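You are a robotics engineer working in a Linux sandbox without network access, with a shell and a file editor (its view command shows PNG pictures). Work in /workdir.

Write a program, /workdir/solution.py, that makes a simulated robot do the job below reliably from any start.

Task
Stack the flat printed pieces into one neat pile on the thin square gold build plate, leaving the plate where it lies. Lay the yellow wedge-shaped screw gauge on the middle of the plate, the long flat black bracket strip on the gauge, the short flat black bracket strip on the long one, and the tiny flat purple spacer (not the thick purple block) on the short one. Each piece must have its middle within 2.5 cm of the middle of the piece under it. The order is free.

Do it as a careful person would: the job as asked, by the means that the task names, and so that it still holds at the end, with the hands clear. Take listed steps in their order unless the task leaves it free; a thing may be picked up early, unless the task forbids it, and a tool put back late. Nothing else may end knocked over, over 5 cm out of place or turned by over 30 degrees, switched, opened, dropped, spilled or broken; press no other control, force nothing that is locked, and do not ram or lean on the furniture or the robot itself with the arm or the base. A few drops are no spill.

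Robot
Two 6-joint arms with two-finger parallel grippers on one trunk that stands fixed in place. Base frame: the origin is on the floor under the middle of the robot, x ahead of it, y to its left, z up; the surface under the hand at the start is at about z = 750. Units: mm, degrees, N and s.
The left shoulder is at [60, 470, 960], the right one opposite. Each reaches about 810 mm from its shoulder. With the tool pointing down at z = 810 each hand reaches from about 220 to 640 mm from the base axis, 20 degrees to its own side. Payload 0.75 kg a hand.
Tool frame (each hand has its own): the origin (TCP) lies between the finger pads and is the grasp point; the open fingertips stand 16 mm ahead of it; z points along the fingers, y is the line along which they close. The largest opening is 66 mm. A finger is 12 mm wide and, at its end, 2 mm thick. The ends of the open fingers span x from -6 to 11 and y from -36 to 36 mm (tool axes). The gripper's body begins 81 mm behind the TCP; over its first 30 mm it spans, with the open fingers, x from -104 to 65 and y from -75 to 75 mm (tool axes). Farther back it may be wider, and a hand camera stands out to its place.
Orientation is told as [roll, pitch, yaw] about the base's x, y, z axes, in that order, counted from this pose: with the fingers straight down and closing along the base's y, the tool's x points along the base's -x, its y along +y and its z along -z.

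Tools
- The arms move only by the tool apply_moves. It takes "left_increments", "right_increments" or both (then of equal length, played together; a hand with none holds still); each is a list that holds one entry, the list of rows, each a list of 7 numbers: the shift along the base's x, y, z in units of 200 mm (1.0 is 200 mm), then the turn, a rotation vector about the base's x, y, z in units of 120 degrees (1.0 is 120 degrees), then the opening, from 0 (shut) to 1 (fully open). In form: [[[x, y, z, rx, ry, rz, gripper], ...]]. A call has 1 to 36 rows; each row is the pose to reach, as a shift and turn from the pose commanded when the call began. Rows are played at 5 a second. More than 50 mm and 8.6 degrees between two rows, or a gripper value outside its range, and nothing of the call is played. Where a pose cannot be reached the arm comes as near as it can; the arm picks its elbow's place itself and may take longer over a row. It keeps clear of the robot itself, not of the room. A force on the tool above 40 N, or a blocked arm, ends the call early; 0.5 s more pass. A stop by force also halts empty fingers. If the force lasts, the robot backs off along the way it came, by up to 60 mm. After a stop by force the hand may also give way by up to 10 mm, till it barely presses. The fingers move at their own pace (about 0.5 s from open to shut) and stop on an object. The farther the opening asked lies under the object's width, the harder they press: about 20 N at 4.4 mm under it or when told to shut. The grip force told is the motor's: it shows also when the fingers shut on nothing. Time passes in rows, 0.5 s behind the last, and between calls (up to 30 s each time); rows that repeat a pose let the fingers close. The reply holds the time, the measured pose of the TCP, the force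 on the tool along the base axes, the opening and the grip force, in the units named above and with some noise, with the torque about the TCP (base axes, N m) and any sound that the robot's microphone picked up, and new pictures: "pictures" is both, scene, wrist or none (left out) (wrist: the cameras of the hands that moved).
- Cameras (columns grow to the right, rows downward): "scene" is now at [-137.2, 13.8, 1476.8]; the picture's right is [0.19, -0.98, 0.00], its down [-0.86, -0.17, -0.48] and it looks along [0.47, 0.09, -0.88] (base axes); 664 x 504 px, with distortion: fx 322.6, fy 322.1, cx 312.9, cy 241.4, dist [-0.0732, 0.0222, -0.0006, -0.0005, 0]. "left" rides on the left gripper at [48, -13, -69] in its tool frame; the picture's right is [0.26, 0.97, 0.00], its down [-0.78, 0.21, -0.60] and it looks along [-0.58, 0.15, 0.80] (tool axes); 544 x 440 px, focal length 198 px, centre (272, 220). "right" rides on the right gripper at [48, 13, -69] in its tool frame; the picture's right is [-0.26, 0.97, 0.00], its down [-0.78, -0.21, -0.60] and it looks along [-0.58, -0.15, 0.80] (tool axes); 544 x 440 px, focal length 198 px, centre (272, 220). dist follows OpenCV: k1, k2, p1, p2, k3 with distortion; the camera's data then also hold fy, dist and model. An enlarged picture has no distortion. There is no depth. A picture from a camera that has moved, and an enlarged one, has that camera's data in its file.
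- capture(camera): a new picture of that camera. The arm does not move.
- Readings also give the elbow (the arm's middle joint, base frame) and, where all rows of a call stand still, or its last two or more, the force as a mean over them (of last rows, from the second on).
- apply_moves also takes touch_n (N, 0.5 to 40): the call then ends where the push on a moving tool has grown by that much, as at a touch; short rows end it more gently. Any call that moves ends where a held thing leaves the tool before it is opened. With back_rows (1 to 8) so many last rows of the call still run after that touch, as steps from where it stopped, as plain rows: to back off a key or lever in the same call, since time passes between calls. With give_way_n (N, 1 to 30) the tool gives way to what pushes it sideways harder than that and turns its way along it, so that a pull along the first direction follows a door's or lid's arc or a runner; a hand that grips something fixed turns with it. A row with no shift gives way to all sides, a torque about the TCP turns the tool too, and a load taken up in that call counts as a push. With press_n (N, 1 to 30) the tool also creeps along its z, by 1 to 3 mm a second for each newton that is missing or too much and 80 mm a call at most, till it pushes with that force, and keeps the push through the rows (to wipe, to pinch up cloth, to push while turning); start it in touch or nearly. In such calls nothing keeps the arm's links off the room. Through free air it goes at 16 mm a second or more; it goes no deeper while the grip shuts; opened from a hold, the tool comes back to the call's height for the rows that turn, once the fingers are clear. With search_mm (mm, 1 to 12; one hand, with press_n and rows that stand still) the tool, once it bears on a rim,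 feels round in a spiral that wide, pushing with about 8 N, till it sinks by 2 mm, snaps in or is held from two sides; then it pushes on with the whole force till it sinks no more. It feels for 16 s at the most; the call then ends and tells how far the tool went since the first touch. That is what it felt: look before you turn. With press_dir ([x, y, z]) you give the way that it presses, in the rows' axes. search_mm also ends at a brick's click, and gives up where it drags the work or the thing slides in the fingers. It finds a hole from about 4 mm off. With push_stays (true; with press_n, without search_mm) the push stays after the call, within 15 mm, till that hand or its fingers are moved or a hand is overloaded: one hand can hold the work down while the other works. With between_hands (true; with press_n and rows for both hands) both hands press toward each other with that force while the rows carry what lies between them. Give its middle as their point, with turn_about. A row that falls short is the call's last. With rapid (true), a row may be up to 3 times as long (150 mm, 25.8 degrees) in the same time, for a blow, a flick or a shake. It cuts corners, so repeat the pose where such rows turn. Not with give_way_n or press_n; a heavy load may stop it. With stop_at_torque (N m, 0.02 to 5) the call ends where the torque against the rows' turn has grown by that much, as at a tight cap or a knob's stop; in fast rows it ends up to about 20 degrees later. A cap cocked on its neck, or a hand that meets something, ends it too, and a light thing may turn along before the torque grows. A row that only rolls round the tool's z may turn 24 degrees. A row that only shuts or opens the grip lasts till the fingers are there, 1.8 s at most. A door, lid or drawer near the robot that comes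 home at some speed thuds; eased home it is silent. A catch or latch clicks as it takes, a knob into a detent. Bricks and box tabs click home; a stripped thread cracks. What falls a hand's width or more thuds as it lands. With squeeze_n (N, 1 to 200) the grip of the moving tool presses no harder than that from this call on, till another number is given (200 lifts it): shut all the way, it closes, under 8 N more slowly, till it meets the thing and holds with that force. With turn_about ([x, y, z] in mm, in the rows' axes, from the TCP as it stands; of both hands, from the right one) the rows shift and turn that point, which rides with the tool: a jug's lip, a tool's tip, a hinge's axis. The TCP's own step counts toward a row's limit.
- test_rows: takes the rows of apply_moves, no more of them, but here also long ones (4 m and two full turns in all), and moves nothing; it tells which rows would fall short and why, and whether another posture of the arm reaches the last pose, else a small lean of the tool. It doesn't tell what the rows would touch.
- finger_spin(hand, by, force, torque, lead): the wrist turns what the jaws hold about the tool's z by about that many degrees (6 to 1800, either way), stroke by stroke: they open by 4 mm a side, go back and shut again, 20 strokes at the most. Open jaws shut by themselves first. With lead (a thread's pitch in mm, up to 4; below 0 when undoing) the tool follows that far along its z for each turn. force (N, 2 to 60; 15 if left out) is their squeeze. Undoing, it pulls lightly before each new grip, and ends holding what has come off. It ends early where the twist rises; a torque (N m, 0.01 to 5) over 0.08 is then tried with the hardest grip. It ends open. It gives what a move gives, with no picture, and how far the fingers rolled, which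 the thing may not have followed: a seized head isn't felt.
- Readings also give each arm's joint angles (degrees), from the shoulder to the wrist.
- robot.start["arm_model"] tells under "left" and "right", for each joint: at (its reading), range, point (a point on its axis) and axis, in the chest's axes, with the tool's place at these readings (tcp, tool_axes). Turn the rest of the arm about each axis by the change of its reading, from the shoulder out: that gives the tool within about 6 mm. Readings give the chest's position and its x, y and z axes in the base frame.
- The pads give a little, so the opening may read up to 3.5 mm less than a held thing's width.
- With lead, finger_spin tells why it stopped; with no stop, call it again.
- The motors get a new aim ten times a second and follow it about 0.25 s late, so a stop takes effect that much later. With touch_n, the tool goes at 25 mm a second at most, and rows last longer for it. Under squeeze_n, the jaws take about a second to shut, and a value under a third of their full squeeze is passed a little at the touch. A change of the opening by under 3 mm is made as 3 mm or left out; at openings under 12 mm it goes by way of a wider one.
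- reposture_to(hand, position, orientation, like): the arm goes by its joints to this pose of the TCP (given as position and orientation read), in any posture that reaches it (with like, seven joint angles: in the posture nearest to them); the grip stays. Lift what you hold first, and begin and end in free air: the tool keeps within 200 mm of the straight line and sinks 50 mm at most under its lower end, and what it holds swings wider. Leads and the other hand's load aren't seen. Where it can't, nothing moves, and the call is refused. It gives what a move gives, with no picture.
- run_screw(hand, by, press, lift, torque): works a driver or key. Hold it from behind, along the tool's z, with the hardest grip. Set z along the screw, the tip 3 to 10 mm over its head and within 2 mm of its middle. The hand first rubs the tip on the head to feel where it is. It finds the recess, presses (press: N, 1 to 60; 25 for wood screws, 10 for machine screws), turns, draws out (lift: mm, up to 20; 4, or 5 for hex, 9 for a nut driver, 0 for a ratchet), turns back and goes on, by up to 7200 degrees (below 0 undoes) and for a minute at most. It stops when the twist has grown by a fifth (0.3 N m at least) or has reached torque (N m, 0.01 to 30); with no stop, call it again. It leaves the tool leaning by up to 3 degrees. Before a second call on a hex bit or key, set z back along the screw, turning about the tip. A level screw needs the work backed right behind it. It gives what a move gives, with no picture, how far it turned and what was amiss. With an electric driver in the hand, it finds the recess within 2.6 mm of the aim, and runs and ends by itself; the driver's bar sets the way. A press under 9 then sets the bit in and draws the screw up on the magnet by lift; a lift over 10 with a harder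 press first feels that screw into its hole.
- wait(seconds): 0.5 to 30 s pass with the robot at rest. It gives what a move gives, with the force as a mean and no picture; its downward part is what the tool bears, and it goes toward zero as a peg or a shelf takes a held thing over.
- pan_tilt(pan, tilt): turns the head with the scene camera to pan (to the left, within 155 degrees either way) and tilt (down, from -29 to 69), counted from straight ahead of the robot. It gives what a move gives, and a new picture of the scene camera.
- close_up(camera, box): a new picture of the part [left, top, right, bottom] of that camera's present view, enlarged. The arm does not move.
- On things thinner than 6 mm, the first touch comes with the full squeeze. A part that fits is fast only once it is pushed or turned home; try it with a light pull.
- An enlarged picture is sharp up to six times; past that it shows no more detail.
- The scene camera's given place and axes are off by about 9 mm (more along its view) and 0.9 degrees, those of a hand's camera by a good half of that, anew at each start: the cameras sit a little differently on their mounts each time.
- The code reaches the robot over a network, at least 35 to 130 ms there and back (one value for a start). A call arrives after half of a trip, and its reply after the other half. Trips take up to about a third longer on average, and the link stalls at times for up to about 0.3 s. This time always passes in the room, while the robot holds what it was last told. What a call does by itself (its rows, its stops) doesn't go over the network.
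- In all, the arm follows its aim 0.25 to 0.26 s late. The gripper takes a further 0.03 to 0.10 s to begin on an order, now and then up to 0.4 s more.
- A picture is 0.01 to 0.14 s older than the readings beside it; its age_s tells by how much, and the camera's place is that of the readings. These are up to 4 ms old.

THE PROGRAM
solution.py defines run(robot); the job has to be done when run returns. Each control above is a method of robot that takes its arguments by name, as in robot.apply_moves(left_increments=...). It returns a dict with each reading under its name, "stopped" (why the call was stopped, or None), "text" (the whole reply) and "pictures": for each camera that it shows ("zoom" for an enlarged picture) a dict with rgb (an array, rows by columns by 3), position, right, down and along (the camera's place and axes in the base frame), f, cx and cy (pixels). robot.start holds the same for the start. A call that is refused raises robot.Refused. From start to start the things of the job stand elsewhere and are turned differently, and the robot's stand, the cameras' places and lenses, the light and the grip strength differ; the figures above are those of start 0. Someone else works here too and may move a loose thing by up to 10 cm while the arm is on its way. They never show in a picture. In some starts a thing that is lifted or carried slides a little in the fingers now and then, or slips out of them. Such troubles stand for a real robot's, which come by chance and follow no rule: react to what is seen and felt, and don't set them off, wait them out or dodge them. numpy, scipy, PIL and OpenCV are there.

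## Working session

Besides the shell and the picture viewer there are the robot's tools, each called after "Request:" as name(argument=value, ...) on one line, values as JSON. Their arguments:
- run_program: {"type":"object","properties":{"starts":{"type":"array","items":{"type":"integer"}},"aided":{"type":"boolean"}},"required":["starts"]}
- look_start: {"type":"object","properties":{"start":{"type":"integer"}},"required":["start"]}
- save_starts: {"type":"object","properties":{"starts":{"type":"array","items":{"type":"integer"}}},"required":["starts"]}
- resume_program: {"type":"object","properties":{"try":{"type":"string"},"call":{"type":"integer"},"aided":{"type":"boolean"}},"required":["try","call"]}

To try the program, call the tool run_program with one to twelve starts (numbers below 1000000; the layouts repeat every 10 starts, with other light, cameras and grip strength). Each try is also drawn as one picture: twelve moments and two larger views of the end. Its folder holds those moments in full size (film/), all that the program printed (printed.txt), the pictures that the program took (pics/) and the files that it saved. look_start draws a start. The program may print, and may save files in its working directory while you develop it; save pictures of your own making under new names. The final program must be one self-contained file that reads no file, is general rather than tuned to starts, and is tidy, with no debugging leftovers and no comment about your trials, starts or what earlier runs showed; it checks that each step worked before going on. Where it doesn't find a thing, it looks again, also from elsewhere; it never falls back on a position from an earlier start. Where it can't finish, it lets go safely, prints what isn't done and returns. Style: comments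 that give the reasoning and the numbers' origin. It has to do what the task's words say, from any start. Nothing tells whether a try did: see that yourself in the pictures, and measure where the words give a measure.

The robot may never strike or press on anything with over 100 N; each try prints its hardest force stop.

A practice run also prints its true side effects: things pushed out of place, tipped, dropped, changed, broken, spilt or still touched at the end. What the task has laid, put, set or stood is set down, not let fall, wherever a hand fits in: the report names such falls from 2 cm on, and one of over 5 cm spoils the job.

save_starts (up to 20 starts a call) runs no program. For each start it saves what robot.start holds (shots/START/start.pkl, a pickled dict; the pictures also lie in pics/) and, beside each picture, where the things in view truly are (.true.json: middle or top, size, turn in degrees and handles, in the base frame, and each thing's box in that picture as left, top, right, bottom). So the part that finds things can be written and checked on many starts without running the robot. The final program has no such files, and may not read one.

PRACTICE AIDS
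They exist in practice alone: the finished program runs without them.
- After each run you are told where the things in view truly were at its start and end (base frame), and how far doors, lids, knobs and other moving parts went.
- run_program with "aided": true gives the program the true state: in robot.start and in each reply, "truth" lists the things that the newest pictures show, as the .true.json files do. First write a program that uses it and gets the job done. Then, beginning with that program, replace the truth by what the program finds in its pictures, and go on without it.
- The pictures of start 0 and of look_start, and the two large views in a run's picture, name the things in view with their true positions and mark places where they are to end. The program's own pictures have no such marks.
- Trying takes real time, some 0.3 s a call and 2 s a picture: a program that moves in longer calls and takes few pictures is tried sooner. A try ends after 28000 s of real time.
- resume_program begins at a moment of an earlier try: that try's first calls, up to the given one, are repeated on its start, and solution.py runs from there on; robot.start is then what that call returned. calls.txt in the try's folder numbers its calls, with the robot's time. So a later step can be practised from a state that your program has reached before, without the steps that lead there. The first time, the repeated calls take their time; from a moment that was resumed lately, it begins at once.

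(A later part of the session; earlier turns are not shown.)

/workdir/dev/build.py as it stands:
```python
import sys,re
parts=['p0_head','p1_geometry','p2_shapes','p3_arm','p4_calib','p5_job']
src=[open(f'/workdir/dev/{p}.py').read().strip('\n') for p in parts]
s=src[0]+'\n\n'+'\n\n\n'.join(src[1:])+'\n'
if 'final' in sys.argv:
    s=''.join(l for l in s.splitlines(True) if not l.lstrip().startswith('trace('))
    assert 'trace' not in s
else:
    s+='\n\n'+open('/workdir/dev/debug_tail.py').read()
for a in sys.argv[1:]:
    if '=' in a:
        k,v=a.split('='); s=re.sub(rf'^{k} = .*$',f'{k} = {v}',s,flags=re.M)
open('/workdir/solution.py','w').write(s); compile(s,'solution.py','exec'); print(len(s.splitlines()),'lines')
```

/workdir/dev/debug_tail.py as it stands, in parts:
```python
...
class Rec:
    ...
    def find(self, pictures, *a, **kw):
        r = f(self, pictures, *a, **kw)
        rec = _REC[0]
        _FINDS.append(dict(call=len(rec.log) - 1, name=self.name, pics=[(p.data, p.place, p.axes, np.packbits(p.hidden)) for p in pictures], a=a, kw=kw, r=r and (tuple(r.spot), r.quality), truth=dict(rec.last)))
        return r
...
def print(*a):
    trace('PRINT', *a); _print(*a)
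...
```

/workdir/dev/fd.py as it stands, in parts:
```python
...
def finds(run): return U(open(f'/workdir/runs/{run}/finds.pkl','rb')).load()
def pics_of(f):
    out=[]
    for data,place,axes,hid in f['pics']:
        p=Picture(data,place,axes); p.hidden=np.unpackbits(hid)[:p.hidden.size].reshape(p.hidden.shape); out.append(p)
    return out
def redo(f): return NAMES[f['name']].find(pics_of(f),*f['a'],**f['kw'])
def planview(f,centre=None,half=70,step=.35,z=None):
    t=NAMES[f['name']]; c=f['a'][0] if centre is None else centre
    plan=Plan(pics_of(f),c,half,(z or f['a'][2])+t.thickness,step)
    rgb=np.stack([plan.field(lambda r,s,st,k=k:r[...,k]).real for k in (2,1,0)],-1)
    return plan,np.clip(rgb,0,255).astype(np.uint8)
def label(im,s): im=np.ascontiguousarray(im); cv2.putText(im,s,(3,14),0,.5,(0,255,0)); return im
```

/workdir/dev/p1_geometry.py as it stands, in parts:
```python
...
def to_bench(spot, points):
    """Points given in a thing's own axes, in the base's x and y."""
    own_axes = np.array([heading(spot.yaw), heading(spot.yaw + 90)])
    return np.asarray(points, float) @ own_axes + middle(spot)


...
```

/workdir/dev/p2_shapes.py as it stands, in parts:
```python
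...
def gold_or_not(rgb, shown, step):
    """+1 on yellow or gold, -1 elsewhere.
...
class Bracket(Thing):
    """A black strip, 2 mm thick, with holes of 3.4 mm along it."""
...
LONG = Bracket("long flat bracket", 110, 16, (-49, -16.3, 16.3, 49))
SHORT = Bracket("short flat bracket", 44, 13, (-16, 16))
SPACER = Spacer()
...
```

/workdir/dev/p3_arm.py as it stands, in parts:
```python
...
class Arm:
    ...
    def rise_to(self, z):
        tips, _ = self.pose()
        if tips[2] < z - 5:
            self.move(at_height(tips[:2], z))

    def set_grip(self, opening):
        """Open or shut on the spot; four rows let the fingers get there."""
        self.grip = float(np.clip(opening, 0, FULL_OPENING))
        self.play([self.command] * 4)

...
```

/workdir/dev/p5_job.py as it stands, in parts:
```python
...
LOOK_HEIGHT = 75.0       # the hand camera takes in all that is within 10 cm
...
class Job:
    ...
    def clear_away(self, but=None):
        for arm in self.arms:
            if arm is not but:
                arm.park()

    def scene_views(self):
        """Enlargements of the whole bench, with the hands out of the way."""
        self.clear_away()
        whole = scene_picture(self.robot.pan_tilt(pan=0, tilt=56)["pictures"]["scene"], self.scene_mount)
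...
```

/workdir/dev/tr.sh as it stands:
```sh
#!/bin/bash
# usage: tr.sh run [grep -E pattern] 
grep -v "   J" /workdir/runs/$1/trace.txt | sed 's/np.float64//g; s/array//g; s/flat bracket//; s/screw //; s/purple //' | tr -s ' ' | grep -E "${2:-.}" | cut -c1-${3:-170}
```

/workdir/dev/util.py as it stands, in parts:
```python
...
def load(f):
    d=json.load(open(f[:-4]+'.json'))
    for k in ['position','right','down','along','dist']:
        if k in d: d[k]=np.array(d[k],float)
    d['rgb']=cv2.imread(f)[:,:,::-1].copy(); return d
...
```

```bash
cd /workdir/dev; python3 - <<'E'
s=open('p5_job.py').read()
s=s.replace('''        for arm in self.arms:
            arm.rise_to(self.bench_z + LOOK_HEIGHT)
''','''        for arm in self.arms:
            if arm.grip == 0:
                # The opening does not tell empty fingers from a strip caught by its faces.
                arm.rise_to(self.bench_z + 15)
                arm.set_grip(20)
            arm.rise_to(self.bench_z + LOOK_HEIGHT)
''')
open('p5_job.py','w').write(s)
E
python3 build.py ROUNDS=6
```

```text
1482 lines
```

Request:
run_program(starts=[9,20,22,23], aided=true)

```text
start 9: the program ran to its end; ended at 282 s after 232 calls; force stops 0; side effects: none; picture: runs/014_start9/film.png
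truly, at the start (base frame, mm): screw gauge middle [361.0, 233.0, 751.0], turned -90.0 degrees; gold build plate middle [387.0, 8.0, 751.0], turned 178.0 degrees; long flat bracket middle [443.0, -108.0, 751.0], turned 0.0 degrees; short flat bracket middle [447.0, 231.0, 751.0], turned 0.0 degrees; purple spacer middle [321.0, -248.0, 753.0], turned -7.0 degrees; sanding block middle [620.0, 220.0, 765.0], turned -86.0 degrees; kitchen scale tare button middle [611.0, -158.0, 769.0], slid to -0.0 (shut 0.0, open 2.0); sponge middle [620.0, 70.0, 766.0]; brass brush middle [647.0, 370.0, 756.0], turned -5.0 degrees; pliers middle [587.0, -322.0, 758.0], turned -86.0 degrees; filament end middle [709.0, 294.0, 752.0], turned -96.0 degrees; kitchen scale middle [695.0, -100.0, 759.0], turned -88.0 degrees; lab beaker middle [770.0, 140.0, 797.0], turned -90.0 degrees; short hex key middle [763.0, 268.0, 751.0], turned -102.0 degrees; press handle middle [721.0, -320.0, 954.0], slid to -0.0 (shut 0.0, open 58.0)
truly, at the end (base frame, mm): screw gauge middle [391.0, 7.0, 753.0], turned -8.0 degrees; gold build plate middle [388.0, 5.0, 751.0], turned 178.0 degrees; long flat bracket middle [387.0, -2.0, 755.0], turned 1.0 degrees; short flat bracket middle [388.0, -1.0, 758.0], turned 0.0 degrees; purple spacer middle [386.0, -2.0, 763.0], turned 0.0 degrees; pliers middle [587.0, -322.0, 758.0], turned -86.0 degrees; filament end middle [599.0, -495.0, 752.0], turned -82.0 degrees; glue stick middle [595.0, -590.0, 798.0], turned -90.0 degrees; large brass insert middle [650.0, -460.0, 772.0], slid to 0.0 (shut 0.0, open 6.0); printed block middle [650.0, -460.0, 760.0], turned -90.0 degrees; press handle middle [721.0, -320.0, 954.0], slid to -0.0 (shut 0.0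, open 58.0); brass brush middle [647.0, 370.0, 756.0], turned -5.0 degrees; sanding block middle [620.0, 220.0, 765.0], turned -86.0 degrees; printed block middle [650.0, -540.0, 760.0], turned -90.0 degrees
truly, parts that move: kitchen scale tare button slides from 0 (shut) to 2 (open) mm: -0 at the start, -0 to -0 on the way, -0 at the end; press handle slides from 0 (shut) to 58 (open) mm: -0 at the start, -0 to -0 on the way, -0 at the end; top grey drawer unit drawer slides from 0 (shut) to 455 (open) mm: 0 at the start, 0 to 0 on the way, 0 at the end; insert press switch turns from -12 (shut) to 12 (open) degrees: -12 at the start, -12 to -12 on the way, -12 at the end; large brass insert slides from 0 (shut) to 6 (open) mm: 0 at the start, 0 to 0 on the way, 0 at the end
Taking a new look: the short flat bracket is not seen where it was set down.
The pile is complete.

start 20: the program ran to its end; ended at 385 s after 328 calls; force stops 2, the hardest at 40 N; side effects: none; picture: runs/014_start20/film.png
truly, at the start (base frame, mm): screw gauge middle [270.0, 208.0, 751.0], turned -90.0 degrees; gold build plate middle [323.0, -11.0, 751.0], turned 148.0 degrees; long flat bracket middle [283.0, -177.0, 751.0], turned 0.0 degrees; short flat bracket middle [390.0, 284.0, 751.0], turned 0.0 degrees; purple spacer middle [260.0, -290.0, 753.0], turned -49.0 degrees; kitchen scale tare button middle [511.0, -208.0, 769.0], slid to -0.0 (shut 0.0, open 2.0); sanding block middle [520.0, 170.0, 765.0], turned -86.0 degrees; kitchen scale middle [595.0, -150.0, 759.0], turned -88.0 degrees; sponge middle [520.0, 20.0, 766.0]; pliers middle [487.0, -371.0, 758.0], turned -86.0 degrees; brass brush middle [547.0, 320.0, 756.0], turned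 -5.0 degrees; filament end middle [609.0, 245.0, 752.0], turned -96.0 degrees; press handle middle [621.0, -370.0, 954.0], slid to -0.0 (shut 0.0, open 58.0); iron's lead middle [669.0, -326.0, 972.0]; short hex key middle [663.0, 218.0, 751.0], turned -102.0 degrees; lab beaker middle [670.0, 90.0, 797.0], turned -90.0 degrees
truly, at the end (base frame, mm): screw gauge middle [326.0, -8.0, 753.0], turned -38.0 degrees; gold build plate middle [323.0, -11.0, 751.0], turned 148.0 degrees; long flat bracket middle [328.0, -13.0, 755.0], turned -28.0 degrees; short flat bracket middle [331.0, -13.0, 758.0], turned -29.0 degrees; purple spacer middle [331.0, -13.0, 763.0], turned -30.0 degrees; pliers middle [487.0, -371.0, 758.0], turned -86.0 degrees; press handle middle [621.0, -370.0, 954.0], slid to -0.0 (shut 0.0, open 58.0); printed block middle [550.0, -510.0, 760.0], turned -90.0 degrees; brass brush middle [547.0, 320.0, 756.0], turned -5.0 degrees; kitchen scale tare button middle [511.0, -208.0, 769.0], slid to -0.0 (shut 0.0, open 2.0); glue stick middle [495.0, -640.0, 798.0], turned -90.0 degrees; iron's lead middle [669.0, -326.0, 972.0]; printed block middle [550.0, -590.0, 760.0], turned -90.0 degrees; sanding block middle [520.0, 170.0, 765.0], turned -86.0 degrees; insert press switch middle [672.0, -411.0, 792.0], turned to -12.0 degrees (shut -12.0, open 12.0); failed print middle [640.0, -512.0, 756.0], turned -115.0 degrees
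truly, parts that move: kitchen scale tare button slides from 0 (shut) to 2 (open) mm: -0 at the start, -0 to -0 on the way, -0 at the end; press handle slides from 0 (shut) to 58 (open) mm: -0 at the start, -0 to -0 on the way, -0 at the end; insert press switch turns from -12 (shut) to 12 (open) degrees: -12 at the start, -12 to -12 on the way, -12 at the end
Taking a new look: the long flat bracket is not where it was.
Taking a new look: the right arm was stopped: stopped in row 1 (right hand): the force on the tool passed its limit at 40 N (the readings are from after the stop); the commanded pose is now the measured one.
Taking a new look: the short flat bracket is not seen where it was set down.
Taking a new look: the right arm was stopped: stopped in row 1 (right hand): the force on the tool passed its limit at 40 N (the readings are from after the stop); the commanded pose is now the measured one.
The pile is complete.

start 22: the program ran to its end; ended at 368 s after 281 calls; force stops 0; side effects: none; picture: runs/014_start22/film.png
truly, at the start (base frame, mm): screw gauge middle [378.0, 237.0, 751.0], turned -90.0 degrees; gold build plate middle [314.0, -55.0, 751.0], turned -103.0 degrees; long flat bracket middle [336.0, -177.0, 751.0], turned 0.0 degrees; short flat bracket middle [363.0, 76.0, 751.0], turned 0.0 degrees; purple spacer middle [409.0, -318.0, 753.0], turned -144.0 degrees; sanding block middle [520.0, 120.0, 765.0], turned -86.0 degrees; sponge middle [520.0, -30.0, 766.0]; kitchen scale tare button middle [511.0, -258.0, 769.0], slid to -0.0 (shut 0.0, open 2.0); kitchen scale middle [595.0, -200.0, 759.0], turned -88.0 degrees; brass brush middle [547.0, 270.0, 756.0], turned -5.0 degrees; press handle middle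 [621.0, -420.0, 954.0], slid to -0.0 (shut 0.0, open 58.0); pliers middle [487.0, -421.0, 758.0], turned -86.0 degrees; iron's lead middle [669.0, -376.0, 972.0]; lab beaker middle [670.0, 40.0, 797.0], turned -90.0 degrees; lid middle [750.0, -180.0, 913.0], turned -90.0 degrees; printed cup middle [690.0, -60.0, 785.0], turned -90.0 degrees
truly, at the end (base frame, mm): screw gauge middle [317.0, -64.0, 753.0], turned 158.0 degrees; gold build plate middle [314.0, -55.0, 751.0], turned -103.0 degrees; long flat bracket middle [313.0, -60.0, 755.0], turned -12.0 degrees; short flat bracket middle [313.0, -60.0, 758.0], turned -12.0 degrees; purple spacer middle [312.0, -62.0, 763.0], turned 167.0 degrees; pliers middle [487.0, -421.0, 758.0], turned -86.0 degrees; press handle middle [621.0, -420.0, 954.0], slid to -0.0 (shut 0.0, open 58.0); kitchen scale tare button middle [511.0, -258.0, 769.0], slid to -0.0 (shut 0.0, open 2.0); iron's lead middle [669.0, -376.0, 972.0]; brass brush middle [547.0, 270.0, 756.0], turned -5.0 degrees; printed block middle [550.0, -560.0, 760.0], turned -90.0 degrees; glue stick middle [495.0, -690.0, 798.0], turned -90.0 degrees; printed block middle [550.0, -640.0, 760.0], turned -90.0 degrees; sanding block middle [520.0, 120.0, 765.0], turned -86.0 degrees; kitchen scale middle [595.0, -200.0, 759.0], turned -88.0 degrees; insert press switch middle [672.0, -461.0, 792.0], turned to -12.0 degrees (shut -12.0, open 12.0)
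truly, parts that move: kitchen scale tare button slides from 0 (shut) to 2 (open) mm: -0 at the start, -0 to -0 on the way, -0 at the end; press handle slides from 0 (shut) to 58 (open) mm: -0 at the start, -0 to -0 on the way, -0 at the end; insert press switch turns from -12 (shut) to 12 (open) degrees: -12 at the start, -12 to -12 on the way, -12 at the end
Taking a new look: the screw gauge is not where it was.
Taking a new look: the short flat bracket is not where it was.
The pile is complete.

start 23: the program ran to its end; ended at 269 s after 214 calls; force stops 0; side effects: none; picture: runs/014_start23/film.png
truly, at the start (base frame, mm): screw gauge middle [283.0, 203.0, 751.0], turned -90.0 degrees; gold build plate middle [296.0, -8.0, 751.0], turned 76.0 degrees; long flat bracket middle [387.0, -284.0, 751.0], turned 0.0 degrees; short flat bracket middle [403.0, 194.0, 751.0], turned 0.0 degrees; purple spacer middle [315.0, -231.0, 753.0], turned -173.0 degrees; sanding block middle [520.0, 170.0, 765.0], turned -86.0 degrees; sponge middle [520.0, 20.0, 766.0]; brass brush middle [547.0, 320.0, 756.0], turned -5.0 degrees; kitchen scale tare button middle [511.0, -208.0, 769.0], slid to -0.0 (shut 0.0, open 2.0); filament end middle [609.0, 245.0, 752.0], turned -96.0 degrees; lab beaker middle [670.0, 90.0, 797.0], turned -90.0 degrees; short hex key middle [663.0, 218.0, 751.0], turned -102.0 degrees; kitchen scale middle [595.0, -150.0, 759.0], turned -88.0 degrees; pliers middle [487.0, -371.0, 758.0], turned -86.0 degrees; press handle middle [621.0, -370.0, 954.0], slid to -0.0 (shut 0.0, open 58.0); long hex key middle [709.0, 264.0, 751.0], turned -65.0 degrees
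truly, at the end (base frame, mm): screw gauge middle [297.0, -1.0, 753.0], turned -22.0 degrees; gold build plate middle [296.0, -8.0, 751.0], turned 76.0 degrees; long flat bracket middle [299.0, -10.0, 755.0], turned -13.0 degrees; short flat bracket middle [297.0, -7.0, 758.0], turned -13.0 degrees; purple spacer middle [297.0, -7.0, 763.0], turned 167.0 degrees; pliers middle [487.0, -371.0, 758.0], turned -86.0 degrees; press handle middle [621.0, -370.0, 954.0], slid to -0.0 (shut 0.0, open 58.0); brass brush middle [547.0, 320.0, 756.0], turned -5.0 degrees; printed block middle [550.0, -510.0, 760.0], turned -90.0 degrees; kitchen scale tare button middle [511.0, -208.0, 769.0], slid to -0.0 (shut 0.0, open 2.0); iron's lead middle [669.0, -326.0, 972.0]; sanding block middle [520.0, 170.0, 765.0], turned -86.0 degrees; printed block middle [550.0, -590.0, 760.0], turned -90.0 degrees; insert press switch middle [672.0, -411.0, 792.0], turned to -12.0 degrees (shut -12.0, open 12.0); failed print middle [640.0, -512.0, 756.0], turned -115.0 degrees
truly, parts that move: kitchen scale tare button slides from 0 (shut) to 2 (open) mm: -0 at the start, -0 to -0 on the way, -0 at the end; press handle slides from 0 (shut) to 58 (open) mm: -0 at the start, -0 to -0 on the way, -0 at the end; insert press switch turns from -12 (shut) to 12 (open) degrees: -12 at the start, -12 to -12 on the way, -12 at the end
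The pile is complete.
```

```bash
cd /workdir; dev/tr.sh 014_start20 "again|anywhere|shut|eased|PRINT|STOP|grip|ready|retry" 150 | awk -F'[][]' '$2>=84'; grep -n STOP -B14 runs/014_start20/trace.txt | tr -s ' ' | cut -c1-200
```

```text
[85] again gauge 15 [325.8 -14.5 -41.5] 749.7 -> (([326.3, -14.3, -37.7]), (0.83))
[85] grip long right [0. 0. 0.] [ 15.5 6. 0. -28.7]
[90] again long 25 [ 287. -176.9 -0.4] 748.7 -> (([ 286.6, -177.4, -0.3]), (0.85))
[90] grip long right [0. 0. 0.] [ 15.5 6. 0. -28.7]
[92] again long 12 [ 286.6 -177.4 -0.3] 748.7 -> None
[92] grip long right [0. 0. 0.] [ 15.5 6. 0. -28.7]
[95] again long 25 [ 286.6 -177.4 -0.3] 748.7 -> None
[95] PRINT Taking a new look: the long is not where it was.
[105] again gauge 12 [326.3 -14.3 -37.7] 749.7 -> (([325.7, -15.1, -38.1]), (0.82))
[105] again spacer 12 [ 263.3 -289.4 -50.2] 748.7 -> (([ 263.3, -289.4, -50.4]), 0.88)
[105] again short 12 [397.4 282.4 -0. ] 748.7 -> (([397.3, 282.5, -0.4]), (0.83))
[105] again long 12 [ 286.6 -177.4 -0.3] 748.7 -> None
[105] anywhere long (([ 284.4, -261.4, -10.1]), (0.85))
[105] again gold build plate 12 [325.8 -14.5 57.5] 748.7 -> (([325.9, -14.7, 57.7]), (0.89))
[105] again long 12 [ 284.4 -261.4 -10.1] 748.7 -> (([ 284.3, -261.4, -10.1]), (0.87))
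[105] grip long right [0. 0. 0.] [ 15.5 6. 0. -29.1]
[107] again long 25 [ 284.3 -261.4 -10.1] 748.7 -> (([ 283.7, -262.5, -10. ]), (0.74))
[107] grip long right [0. 0. 0.] [ 15.5 6. 0. -29.1]
[109] again long 12 [ 283.7 -262.5 -10. ] 748.7 -> (([ 283.8, -262.7, -10. ]), (0.84))
[115] ready [0. 0.3 3.7] [-6.8, -5.4, 5.7]
[122] STOPPED stopped in row 1 (right hand): the force on the tool passed its limit at 40 N (the readings are from after the stop); the commanded pose
[122] PRINT Taking a new look: the right arm was stopped: stopped in row 1 (right hand): the force on the tool passed its limit at 40 N (the readings 
[128] ready [-0.2 -0. 5.6] [-2.1, -0.7, 4.2]
[138] eased [3.3 1.3 1. ] 14.8
[151] again gauge 12 [325.7 -15.1 -38.1] 749.7 -> (([325.6, -15.2, -38.1]), (0.82))
[151] again spacer 12 [ 263.3 -289.4 -50.4] 748.7 -> (([ 263.3, -289.4, -50.2]), 0.89)
[151] again short 12 [397.3 282.5 -0.4] 748.7 -> (([397.3, 282.5, -0.2]), (0.84))
[151] again long 12 [ 283.8 -262.7 -10. ] 748.7 -> (([ 284.8, -260.1, -10. ]), (0.87))
[151] again gold build plate 12 [325.9 -14.7 57.7] 748.7 -> (([326. , -14.6, 57.5]), (0.9))
[151] grip long right [0. 0. 0.] [ 15.5 6. 0. -29.1]
[153] again long 25 [ 284.8 -260.1 -10. ] 748.7 -> (([ 284.6, -260.9, -10. ]), (0.86))
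[153] grip long right [0. 0. 0.] [ 15.5 6. 0. -29.1]
[155] again long 12 [ 284.6 -260.9 -10. ] 748.7 -> (([ 284.1, -261.5, -9.9]), (0.61))
[160] ready [0.4 0.2 4.6] [-6.3, -6.3, 4.5]
[167] shut 14.8 31.3 [ 1.2 2.9 -0.5]
[171] again gauge 8 [325.6 -15.2 -38.1] 749.7 -> (([330.5, -18.4, -37.8]), (0.83))
[177] ready [0.3 1.6 3.5] [-5.5, -8.5, 3.5]
[185] eased [2.8 3.6 0.3] 14.8
[189] again long 15 [330.5 -18.4 -28.8] 752.7 -> (([332.4, -14.2, -29. ]), (0.53))
[189] grip short left [0. 0. 0.] [ 12.5 6. 0. -29. ]
[194] again short 25 [397.3 282.5 -0.2] 748.7 -> (([398.6, 284. , -0.3]), (0.87))
[194] grip short left [0. 0. 0.] [ 12.5 6. 0. -29. ]
[196] again short 12 [398.6 284. -0.3] 748.7 -> (([398.6, 284.5, -0.4]), (0.85))
[201] ready [-2.3 -0. 2.3] [-2.6, 2.7, 5.3]
[205] shut 12.0 31.5 [-1.9 -1.3 0.6]
[209] again long 8 [332.4 -14.2 -29. ] 752.7 -> (([334.4, -11.8, -30. ]), (0.49))
[215] ready [ 0.6 -0.5 4. ] [-5.2, 5.8, 3.5]
[221] eased [ 1. -0.7 0.3] 12.0
[225] again short 15 [334.4 -11.8 -30. ] 754.7 -> None
[225] PRINT Taking a new look: the short is not seen where it was set down.
[236] again short 12 [334.4 -11.8 -30. ] 754.7 -> (([335.7, -13.8, -29.4]), (0.52))
[236] again long 12 [334.4 -11.8 -30. ] 752.7 -> (([333.7, -13.6, -28.9]), (0.71))
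[236] again gauge 12 [330.5 -18.4 -37.8] 749.7 -> (([325.3, -15.7, -38.4]), (0.8))
[236] again spacer 12 [ 263.3 -289.4 -50.2] 748.7 -> (([ 263.3, -289.3, -50.5]), 0.89)
[236] again gold build plate 12 [326. -14.6 57.5] 748.7 -> (([326.1, -14.5, 57.5]), (0.89))
[236] grip spacer right [0. 0. 0.] [ 9.5 6. 0. -29.4]
[238] again spacer 25 [ 263.3 -289.3 -50.5] 748.7 -> (([ 262.6, -291.1, -49.6]), 1.0)
[238] grip spacer right [0. 0. 0.] [ 9.5 6. 0. -29.4]
[240] again spacer 12 [ 262.6 -291.1 -49.6] 748.7 -> (([ 262. , -291.5, -49.8]), 0.96)
[246] ready [-0.2 0.3 3.6] [-0.6, -2.0, 5.6]
[252] STOPPED stopped in row 1 (right hand): the force on the tool passed its limit at 40 N (the readings are from after the stop); the commanded pose
[252] PRINT Taking a new look: the right arm was stopped: stopped in row 1 (right hand): the force on the tool passed its limit at 40 N (the readings 
[259] ready [-0.9 -1.3 2.2] [-3.6, -1.9, 4.5]
[264] eased [-0.7 -0.3 0.3] 8.8
[277] again short 12 [335.7 -13.8 -29.4] 754.7 -> (([335.8, -13.8, -29.7]), (0.53))
[277] again long 12 [333.7 -13.6 -28.9] 752.7 -> (([333.7, -13.7, -28.9]), (0.71))
[277] again gauge 12 [325.3 -15.7 -38.4] 749.7 -> (([325.2, -15.8, -38.2]), (0.79))
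[277] again spacer 12 [ 262. -291.5 -49.8] 748.7 -> (([ 262.4, -291.1, -50.6]), 0.89)
[277] again gold build plate 12 [326.1 -14.5 57.5] 748.7 -> (([325.8, -14.4, 57.5]), (0.89))
[277] grip spacer right [0. 0. 0.] [ 9.5 6. 0. -29.7]
[279] again spacer 25 [ 262.4 -291.1 -50.6] 748.7 -> (([ 261.5, -292.6, -50. ]), 0.99)
[279] grip spacer right [0. 0. 0.] [ 9.5 6. 0. -29.7]
[281] again spacer 12 [ 261.5 -292.6 -50. ] 748.7 -> (([ 261.2, -293. , -50. ]), 0.97)
[286] ready [-0.3 0.1 4.6] [-7.2, -5.5, 3.2]
[293] shut 8.8 31.3 [ 1.2 1.1 -0.4]
[298] again short 8 [335.8 -13.8 -29.7] 754.7 -> (([335.9, -15.2, -29.8]), (0.61))
[303] ready [-0.3 -0.7 0.9] [3.3, 4.2, 3.5]
[313] eased [0.3 0.1 0.2] 8.8
[317] again spacer 15 [335.9 -15.2 -29.8] 756.7 -> (([335.9, -15.7, -30.1]), 0.99)
[328] again spacer 12 [335.9 -15.7 -30.1] 756.7 -> (([336.9, -14.5, -29.6]), 0.89)
[328] again short 12 [335.9 -15.2 -29.8] 754.7 -> (([335.3, -14.1, -30.1]), (0.55))
[328] again long 12 [333.7 -13.7 -28.9] 752.7 -> (([333.6, -13.6, -29. ]), (0.69))
[328] again gauge 12 [325.2 -15.8 -38.2] 749.7 -> (([325.2, -15.7, -38.3]), (0.79))
[328] again gold build plate 12 [325.8 -14.4 57.5] 748.7 -> (([325.9, -14.3, 57.6]), (0.89))
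[328] PRINT The pile is complete.
146-[111] down [ 0.6 -0.2 10.6] [1.9, 1.8, 6.5]
147-[112] J r 1 want [ 0.08 0.62 0.1 0.08 -0.73 0.04] got [-0.02 0.47 0.33 -0.01 -0.8 0.19] trail [-0.26 0.09 -0.01 -0.01 0.3 -0.35]
148-[112] down [-0.3 -1.2 7.2] [2.1, 1.9, 6.8]
149-[113] J r 1 want [ 0.1 0.43 -0.21 0.1 -0.21 -0.15] got [ 0.28 0.54 -0.1 0.03 -0.3 0.16] trail [-0.08 0.2 0.53 -0.08 0.22 0.05]
150-[113] down [-1.3 -0.1 4.6] [-5.6, -7.1, 5.7]
151-[114] J r 1 want [-0.18 0.14 -0.1 0.06 -0.19 -0.31] got [-0.12 0.27 -0.17 -0. -0.11 -0.01] trail [ 0.22 0.33 0.47 -0.14 0.3 0.34]
152-[114] down [-0.3 0. 3.6] [-6.8, -6.3, 5.0]
153-[115] ready [0. 0.3 3.7] [-6.8, -5.4, 5.7]
154-[116] touch right [ 0.5 -0.2 2.5] 1.1 [-7.7, -6.3, 5.6] [-0.1 0.1 -0.3]
155-[117] touch right [0.9 0.1 2.5] 0.01 [-4.0, -3.5, 5.5] [-0. -0. -0.3]
156-[118] touch right [1.2 0.4 0.7] 1.82 [-6.4, -5.0, 6.1] [-0. -0. -0.3]
157-[119] touch right [1.4 0.6 0.7] 0.0 [-2.5, -1.9, 4.5] [-0. -0. -0.3]
158-[120] touch right [ 3. 2.1 -0.2] 0.94 [-0.2, 0.1, 6.0] [ 0.4 -0.4 -0.3]
159-[121] touch right [ 3. 2.1 -0.4] 0.2 [-4.8, -3.9, 9.1] [ 0.4 -0.4 -0.3]
160:[122] STOPPED stopped in row 1 (right hand): the force on the tool passed its limit at 40 N (the readings are from after the stop); the commanded pose is now the measured one
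--
363-[242] J r 1 want [ 0.34 0.81 -0.02 -0.33 -0.48 0.36] got [ 0.39 0.97 0.02 -0.17 0.21 0.14] trail [-0.2 0.27 0.28 0.11 0.2 -0.34]
364-[242] down [-3. -1.9 9.2] [-5.0, -5.0, 4.2]
365-[243] J r 1 want [-0.05 0.46 -0.01 -0.16 -1.34 0.22] got [-0.18 0.31 -0. 0.18 -1.41 -0.34] trail [-0.23 0.11 0.31 0.45 0.13 -0.91]
366-[243] down [0.6 0.5 7.7] [-4.8, -2.8, 5.3]
367-[244] J r 1 want [ 0.13 0.68 0.01 -0.34 -0.47 0.56] got [ 0.16 0.54 -0.05 -0.7 -0.59 1.29] trail [-0.2 -0.02 0.22 0.08 0.02 -0.18]
368-[244] down [1.4 0.6 5.3] [1.4, -0.6, 6.2]
369-[245] J r 1 want [-0.03 0.34 0.07 0.36 -0.1 -0.73] got [ 0.16 0.32 0.04 0.02 -0.06 -0.26] trail [ 0.05 -0.05 0.18 -0.3 0.06 0.53]
370-[245] down [-0.1 0.3 3.7] [0.1, -1.7, 7.0]
371-[246] ready [-0.2 0.3 3.6] [-0.6, -2.0, 5.6]
372-[247] touch right [0. 1. 3.2] 0.41 [2.0, 0.3, 5.8] [-0. -0.2 0. ]
373-[248] touch right [-0.3 0.8 1.3] 1.82 [-0.4, -0.9, 6.4] [-0.1 -0.1 0. ]
374-[249] touch right [-0.4 0.8 0.7] 0.61 [-0.2, 0.0, 6.8] [-0.1 -0.1 0. ]
375-[250] touch right [-0.2 0.9 -0.2] 0.91 [-2.2, -2.2, 12.7] [-0.1 -0.2 0.1]
376-[251] touch right [-0.1 1. -0.2] 0.0 [-3.2, -3.0, 18.4] [-0.1 -0.2 0.1]
377:[252] STOPPED stopped in row 1 (right hand): the force on the tool passed its limit at 40 N (the readings are from after the stop); the commanded pose is now the measured one
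```

```bash
cd /workdir; dev/tr.sh 014_start9 "again|anywhere|shut|eased|PRINT|STOP|grip|ready|retry|TRUTH gold" 150 | awk -F'[][]' '$2>=40'
```

```text
[41] anywhere spacer (([ 318.3, -251.8, -7.1]), 0.89)
[41] anywhere short (([447.6, 225.7, -0.4]), (0.84))
[41] anywhere long (([ 441. , -112.9, -0.3]), (0.82))
[41] anywhere gauge (([354.3, 228.1, -90.1]), (0.83))
[41] again gold build plate 12 [385.6 -0.7 -91.9] 748.4 -> (([385.7, -0.6, -91.9]), (0.8))
[41] again gauge 12 [354.3 228.1 -90.1] 748.4 -> (([354.1, 228. , -90.2]), (0.86))
[41] again long 12 [ 441. -112.9 -0.3] 748.4 -> (([ 441. , -112.9, -0.4]), (0.83))
[41] again short 12 [447.6 225.7 -0.4] 748.4 -> (([447.6, 225.7, -0.3]), (0.84))
[41] again spacer 12 [ 318.3 -251.8 -7.1] 748.4 -> (([ 318.3, -251.7, -7.4]), 0.88)
[41] grip gauge left [-7.2 -5.6 9. ] [26.2 6. 0. -1.9]
[43] again gauge 25 [354.1 228. -90.2] 748.4 -> (([354.7, 229. , -90.1]), (0.87))
[43] grip gauge left [-7.2 -5.6 9. ] [26.2 6. 0. -1.9]
[45] again gauge 12 [354.7 229. -90.1] 748.4 -> (([354.2, 229. , -89.9]), (0.84))
[49] ready [ 0.3 -0.2 5.2] [-5.8, 4.2, 4.6]
[57] shut 26.2 32.6 [ 0.5 -1.1 -0.4]
[63] again gold build plate 8 [385.7 -0.6 -91.9] 748.4 -> (([392.8, 6.5, -87.4]), (0.84))
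[70] ready [-2.4 1.3 2.7] [-12.6, 17.7, 2.9]
[77] eased [-0.4 -0.5 2.2] 26.2
[81] again gauge 15 [385.7 -0.6 -10.9] 749.4 -> (([386. , -1.1, -7.4]), (0.81))
[81] grip long right [-8. 0. 0.] [15.5 3. 0. 1.6]
[86] again long 25 [ 441. -112.9 -0.4] 748.4 -> (([ 440.9, -115.1, -0.4]), (0.61))
[86] grip long right [0. 0. 0.] [15.5 4.5 0. 1.6]
[88] again long 12 [ 440.9 -115.1 -0.4] 748.4 -> (([ 440.9, -115.1, -0.4]), (0.45))
[94] ready [-0.1 -0.3 2.8] [-12.8, -12.6, 3.4]
[101] TRUTH gold build plate [387.0, 8.0, 751.0] 179.0 0 [750.0, 751.0]
[102] TRUTH gold build plate [388.0, 5.0, 751.0] 178.0 0 [750.0, 751.0]
[102] shut 14.7 32.3 [ 0.6 1.8 -1.6]
[107] again gauge 8 [386. -1.1 -7.4] 749.4 -> (([389.1, -6.3, -8.5]), (0.81))
[113] ready [-0. -1.2 4.3] [5.8, 6.8, 3.6]
[120] eased [-1.5 -2.2 0.7] 14.7
[124] again long 15 [389.1 -6.3 0.5] 752.4 -> (([387.6, -7.7, 0.2]), (0.48))
[124] grip short left [0. 0. 0.] [12.5 6. 3. 0.2]
[129] again short 25 [447.6 225.7 -0.3] 748.4 -> (([447.7, 226.8, -0.4]), (0.86))
[129] grip short left [0. 0. 0.] [12.5 6. 3. 0.2]
[131] again short 12 [447.7 226.8 -0.4] 748.4 -> (([447.5, 227. , -0.4]), (0.84))
[137] ready [ 0.5 -0.7 3.8] [-7.7, 5.2, 5.2]
[144] shut 11.9 32.7 [ 1.9 -0.2 -1.3]
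[149] again long 8 [387.6 -7.7 0.2] 752.4 -> (([385.8, -5.6, -0.2]), (0.43))
[154] ready [-0.4 0.3 4.1] [-5.8, 5.9, 2.1]
[165] eased [1.1 0.9 1.5] 11.9
[169] again short 15 [385.8 -5.6 -0.2] 754.4 -> None
[169] PRINT Taking a new look: the short is not seen where it was set down.
[180] again short 12 [385.8 -5.6 -0.2] 754.4 -> (([386.3, -6. , -0.1]), (0.59))
[180] again long 12 [385.8 -5.6 -0.2] 752.4 -> (([386.3, -6.4, 0.2]), (0.52))
[180] again gauge 12 [389.1 -6.3 -8.5] 749.4 -> (([387. , -6.1, -7.8]), (0.77))
[180] again spacer 12 [ 318.3 -251.7 -7.4] 748.4 -> (([ 318.3, -251.8, -7.1]), 0.89)
[180] again gold build plate 12 [385.7 -0.6 -91.9] 748.4 -> (([386.5, -3.5, -92.4]), (0.82))
[180] grip spacer right [0. 0. 0.] [ 9.5 6. 0. -0.1]
[182] again spacer 25 [ 318.3 -251.8 -7.1] 748.4 -> (([ 316.9, -252.8, -7.6]), 0.99)
[182] grip spacer right [0. 0. 0.] [ 9.5 6. 0. -0.1]
[184] again spacer 12 [ 316.9 -252.8 -7.6] 748.4 -> (([ 316.2, -253.5, -7.2]), 1.0)
[190] ready [0.8 1.2 2.7] [-5.7, -4.3, 4.7]
[197] shut 8.8 32.9 [ 2.8 2.4 -1.7]
[202] again short 8 [386.3 -6. -0.1] 754.4 -> (([387.6, -8. , -0.6]), (0.67))
[207] ready [-0.1 0.7 5.2] [-5.2, -7.1, 3.6]
[217] eased [0.6 1.3 1.7] 8.8
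[221] again spacer 15 [387.6 -8. -0.6] 756.4 -> (([387.1, -7.9, -0.7]), 1.0)
[232] again spacer 12 [387.1 -7.9 -0.7] 756.4 -> (([385.3, -6.1, -0.9]), 0.86)
[232] again short 12 [387.6 -8. -0.6] 754.4 -> None
[232] anywhere short None
[232] again long 12 [386.3 -6.4 0.2] 752.4 -> (([386.4, -6.7, 0.3]), (0.47))
[232] again gauge 12 [387. -6.1 -7.8] 749.4 -> (([387.1, -6. , -7.7]), (0.76))
[232] again gold build plate 12 [386.5 -3.5 -92.4] 748.4 -> (([386.6, -3. , -92.4]), (0.82))
[232] PRINT The pile is complete.
```

```bash
cd /workdir/dev; cat fd.py evalg.py; python3 - <<'E'
import pickle
log=pickle.load(open('/workdir/runs/014_start20/log.pkl','rb'))
for i in (121,122,251,252,167,205,293):
    r=log[i][2]; s='right' if 'right_increments' in log[i][1] else 'left'
    print(i,r[s+'_position'],r[s+'_ft_force'],r[s+'_gripper_width'],r[s+'_grasp_force'],r['clock'])
print(log[252][2]['text'][:900])
E
```

```text
exec(open('/workdir/dev/off.py').read())
import glob
NAMES={t.name:t for t in PILE}
class U(pickle.Unpickler):
    def find_class(s,m,n):
        return globals()[n] if n in('Spot','Sighting') else super().find_class(m,n)
def finds(run): return U(open(f'/workdir/runs/{run}/finds.pkl','rb')).load()
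def pics_of(f):
    out=[]
    for data,place,axes,hid in f['pics']:
        p=Picture(data,place,axes); p.hidden=np.unpackbits(hid)[:p.hidden.size].reshape(p.hidden.shape); out.append(p)
    return out
def redo(f): return NAMES[f['name']].find(pics_of(f),*f['a'],**f['kw'])
def planview(f,centre=None,half=70,step=.35,z=None):
    t=NAMES[f['name']]; c=f['a'][0] if centre is None else centre
    plan=Plan(pics_of(f),c,half,(z or f['a'][2])+t.thickness,step)
    rgb=np.stack([plan.field(lambda r,s,st,k=k:r[...,k]).real for k in (2,1,0)],-1)
    return plan,np.clip(rgb,0,255).astype(np.uint8)
def label(im,s): im=np.ascontiguousarray(im); cv2.putText(im,s,(3,14),0,.5,(0,255,0)); return im
exec(open('fd.py').read())
from multiprocessing import Pool
name=sys.argv[1]; runs=sys.argv[2:]
NAMES[name].sure=-1
def one(run):
    out=[]
    for f in finds(run):
        if f['name']!=name: continue
        r=redo(f); t=f['truth'].get(name)
        glob_=len(f['a'])<4
        out.append(f"{run[-6:]} {f['call']:3d} {'G' if glob_ else ' '} n{len(f['pics'])} old {f['r'] and round(f['r'][1],2)} new {r and round(r.quality,2)} {r and np.round(r.spot,1)} d_old {f['r'] and r and np.round(np.subtract(r.spot,f['r'][0]),1)} truth {t and (t[0],t[1])}")
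    return out
with Pool(4) as p:
    for o in p.map(one,runs): print('\n'.join(o))
121 [286.0, -258.4, 766.1] [-4.8, -3.9, 9.1] 28.1 0.3 173.0
122 [286.0, -260.1, 766.1] [2.5, 2.5, 5.6] 22.1 1.2 173.8
251 [260.7, -290.0, 766.1] [-3.2, -3.0, 18.4] 22.1 2.6 309.4
252 [260.1, -290.6, 766.1] [-2.9, -0.9, 4.3] 11.4 0.0 310.2
167 [284.6, -256.3, 766.0] [-4.0, -1.5, 12.3] 14.8 31.3 217.9
205 [392.9, 288.3, 767.2] [-5.9, 1.6, 9.5] 12.0 31.5 262.1
293 [261.2, -291.5, 765.9] [-6.1, -5.8, 20.6] 8.8 31.3 351.4
clock: 310.2
left_position: [298.7, 400.3, 998.4]
left_orientation: [0.1, 0.3, 0.2]
left_ft_force: [-1.6, 0.1, -1.7]
left_mean force: [-2.62, 1.34, 1.21]
left_wrist_torque: [-0.13, -0.32, 0.01]
left_gripper_width: 65.8
left_grasp_force: 0.2
left_joint angles: [16.2, -19.3, 0.0, 121.7, 0.0, 77.9, 16.4]
left_elbow: [18.9, 482.0, 1262.9]
right_position: [260.1, -290.6, 766.1]
right_orientation: [0.6, -0.3, -49.0]
right_ft_force: [-2.9, -0.9, 4.3]
right_mean force: [-3.09, -3.74, 20.1]
right_wrist_torque: [0.22, -0.19, 0.05]
right_gripper_width: 11.4
right_grasp_force: 0.0
right_joint angles: [42.1, 14.8, 0.0, 139.0, -0.6, 25.6, 91.6]
right_elbow: [159.1, -380.0, 1234.8]
right joints allow a turn about the tool's z of: [80.0, -260.0]
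chest position: [-0.0, 0.1, 959.9]
chest axes: [[1.0, 0.0, 0.0001], [0.0, 1.0, 0.0], [-0.0001, 0.0, 1.0]]
head pan, tilt: [-0.1, 55.9]
stops so far: 2, the hard
```

```bash
cd /workdir/dev; cat > t.py <<'E'
exec(open('fd.py').read())
ims=[]
SHORT.sure=-1
for run,calls in (('014_start20',(225,236,298,328)),('014_start9',(169,180,202,232))):
    row=[]
    for f in finds(run):
        if f['name']==SHORT.name and f['call'] in calls and len(f['a'])>3:
            r=redo(f)
            plan,im=planview(f,half=45,step=.25)
            if r:
                for p in to_bench(r.spot,SHORT.outline):
                    cv2.circle(im,tuple(int(v) for v in (p-plan.origin)/plan.step),2,(0,0,255),-1)
            row.append(label(im,f"{f['call']} {r and round(r.quality,2)}"))
    ims.append(np.hstack(row))
cv2.imwrite('m.png',np.vstack(ims))
E
python3 t.py
```

```text
(no output)
```

View /workdir/dev/m.png

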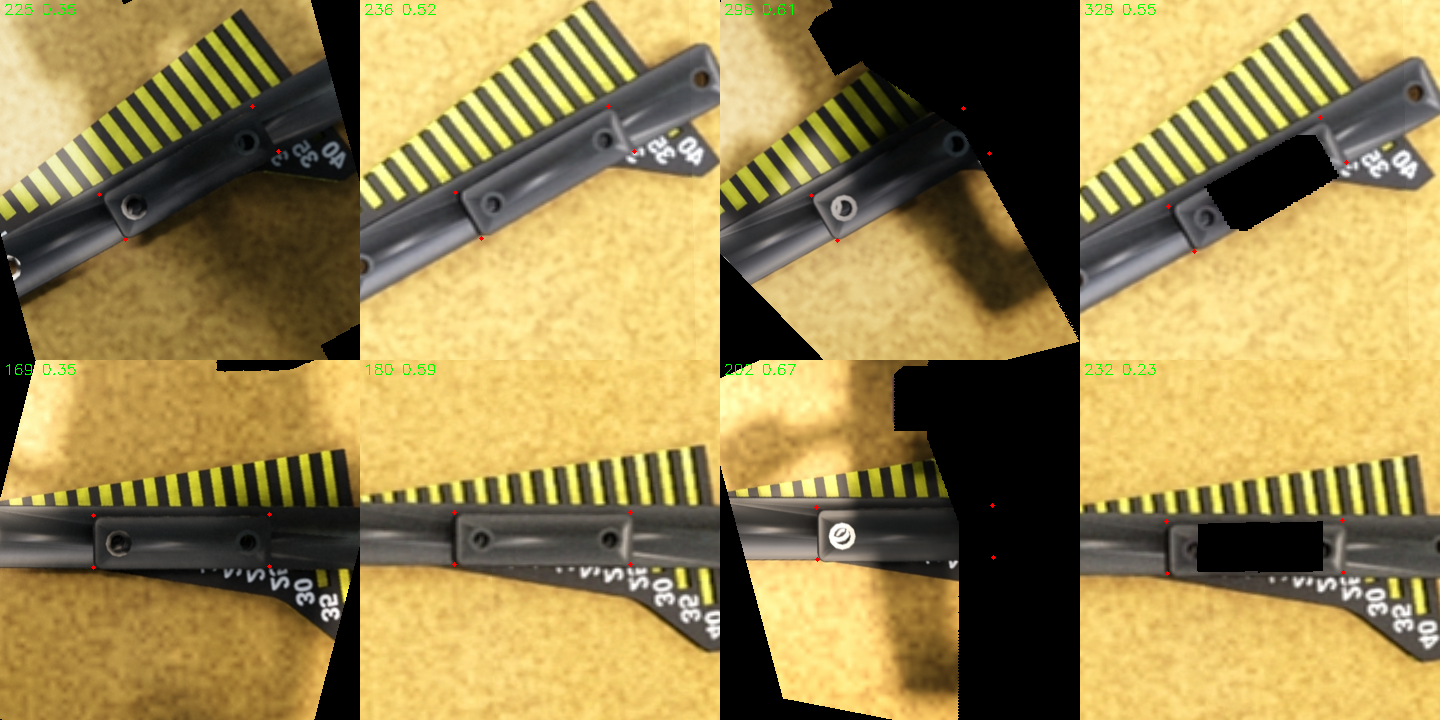

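```bash
cd /workdir/dev; cat off.py | head -20; cat > evs.py <<'E'
exec(open('fd.py').read())
from multiprocessing import Pool
SHORT.sure=LONG.sure=-1
def mk(mode,k=1.5,floor=1e-3,pct=30):
    def m(rgb, shown, step):
        grey = np.sqrt(rgb.mean(axis=-1) + 10)
        detail = cv2.GaussianBlur(grey, (0, 0), 0.8) - cv2.GaussianBlur(grey, (0, 0), 2.5 / step)
        slope = np.gradient(detail, axis=1) + 1j * np.gradient(detail, axis=0)
        sel=shown
        if mode=='nogold':
            g=shown&(gold_or_not(rgb,shown,step)<0)
            sel=g if g.sum()>200 else shown
        grain = k * np.percentile(np.abs(slope[sel]), pct) + floor
        pooled, strength = (ndimage.gaussian_filter(part, 0.45 / step) for part in (slope ** 2, np.abs(slope) ** 2))
        return -pooled / (strength + grain ** 2)
    return m
V={'old':mk('all'),'ng':mk('nogold'),'k.8':mk('all',.8),'k.4':mk('all',.4),'ng.8':mk('nogold',.8)}
def one(run):
    out=[]
    for f in finds(run):
        if len(f['a'])<4 or f['name'] not in (SHORT.name,LONG.name): continue
        tl,ts,tp=(f['truth'].get(n) for n in (LONG.name,SHORT.name,SPACER.name))
        if not tl or tl[0][2]<753.5: continue
        son=ts[0][2]>756 and ts[0][2]<760
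        cases=[]
        if f['name']==SHORT.name and son: cases.append(('T'+('c' if 761<tp[0][2]<765 else ' '),SHORT,f['a']))
        if f['name']==LONG.name and not son and ts[0][2]<753:
            a=list(f['a']); a[2]+=2; cases.append(('F ',SHORT,a))
        if f['name']==LONG.name: cases.append(('L'+('c' if son else ' '),LONG,f['a']))
        for tag,t,a in cases:
            q=[]
            for k,m in V.items():
                Bracket.measure=staticmethod(m); r=t.find(pics_of(f),*a,**f['kw']); q.append(r.quality)
            out.append((tag,run[4:],f['call'],a[1],len(f['pics']),q))
    return out
runs=[r.split('/')[-1] for r in sorted(glob.glob('/workdir/runs/01[3-9]*'))]
with Pool(2) as p: res=sum(p.map(one,runs),[])
print(list(V))
for tag in ('T ','Tc','F ','L ','Lc'):
    for kind,sel in (('hand15',lambda r:r[4]==1 and r[3]==15),('hand8',lambda r:r[4]==1 and r[3]==8),('scene',lambda r:r[4]>1)):
        Q=np.array([r[5] for r in res if r[0]==tag and sel(r)])
        if len(Q): print(tag,kind,len(Q),'min',Q.min(0).round(2),'med',np.median(Q,0).round(2),'max',Q.max(0).round(2))
E
time python3 evs.py
```

```text
import time, sys, pickle
sys.path.insert(0,'/workdir/dev')
from util import loadlog, mont, rpy, truth, zooms
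import numpy as np; np.set_printoptions(suppress=True, linewidth=200, precision=2)
VERB=[True]
def trace(*a):
    if VERB[0]: print(*a)
for f in ['p1_geometry','p2_shapes','p3_arm','p4_calib','p5_job']: exec(compile(open('/workdir/dev/'+f+'.py').read(),f,'exec'))
class Fake: pass
_C={}
def restore(run, call):
    """job as it was just before `call`, and the picture that call returned"""
    if run not in _C: _C.clear(); _C[run]=loadlog(run), pickle.load(open(f'/workdir/runs/{run}/snap.pkl','rb'))
    log,snap=_C[run]; st=snap[call-1]; rb=Fake(); rb.start=log[0][2]; job=Job(rb)
    last=[r for n,k,r in log[:call] if 'clock' in r][-1]
    for a,v in zip(job.arms,st['arms']): a.offsets,a.mount,a.command,a.grip=v[:4]; a.take_reply(last)
    job.bench_z,job.scene_mount=st['bench_z'],st['scene_mount']
    names={t.name:t for t in PILE}; job.order=[names[n] for n in st.get('order',names)]; job.spots={names[n]:Spot(*p) for n,p in st['spots'].items()}
    n,kw,r=log[call]; pic=None
    if n in('close_up','capture'):
['old', 'ng', 'k.8', 'k.4', 'ng.8']
T  hand15 7 min [0.35 0.31 0.37 0.38 0.37] med [0.43 0.41 0.44 0.45 0.44] max [0.66 0.61 0.69 0.69 0.68]
T  hand8 8 min [0.35 0.34 0.37 0.36 0.38] med [0.44 0.42 0.51 0.52 0.5 ] max [0.67 0.68 0.7  0.72 0.71]
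T  scene 4 min [0.48 0.43 0.49 0.5  0.48] med [0.52 0.52 0.53 0.53 0.53] max [0.59 0.58 0.58 0.59 0.57]
Tc scene 7 min [0.23 0.25 0.28 0.29 0.23] med [0.55 0.51 0.57 0.58 0.56] max [0.61 0.56 0.65 0.66 0.63]
F  hand15 7 min [0. 0. 0. 0. 0.] med [0. 0. 0. 0. 0.] max [0.   0.   0.15 0.16 0.15]
F  scene 1 min [0.09 0.1  0.13 0.15 0.13] med [0.09 0.1  0.13 0.15 0.13] max [0.09 0.1  0.13 0.15 0.13]
L  hand15 7 min [0.47 0.46 0.49 0.5  0.49] med [0.5  0.48 0.54 0.55 0.51] max [0.71 0.71 0.74 0.75 0.74]
L  hand8 7 min [0.43 0.38 0.46 0.46 0.46] med [0.49 0.49 0.5  0.5  0.5 ] max [0.73 0.71 0.75 0.76 0.75]
L  scene 1 min [0.17 0.17 0.2  0.21 0.2 ] med [0.17 0.17 0.2  0.21 0.2 ] max [0.17 0.17 0.2  0.21 0.2 ]
Lc scene 11 min [0.47 0.44 0.5  0.48 0.47] med [0.62 0.56 0.62 0.62 0.61] max [0.71 0.66 0.72 0.72 0.71]
real	0m33.090s
user	0m59.862s
sys	0m2.155s
```

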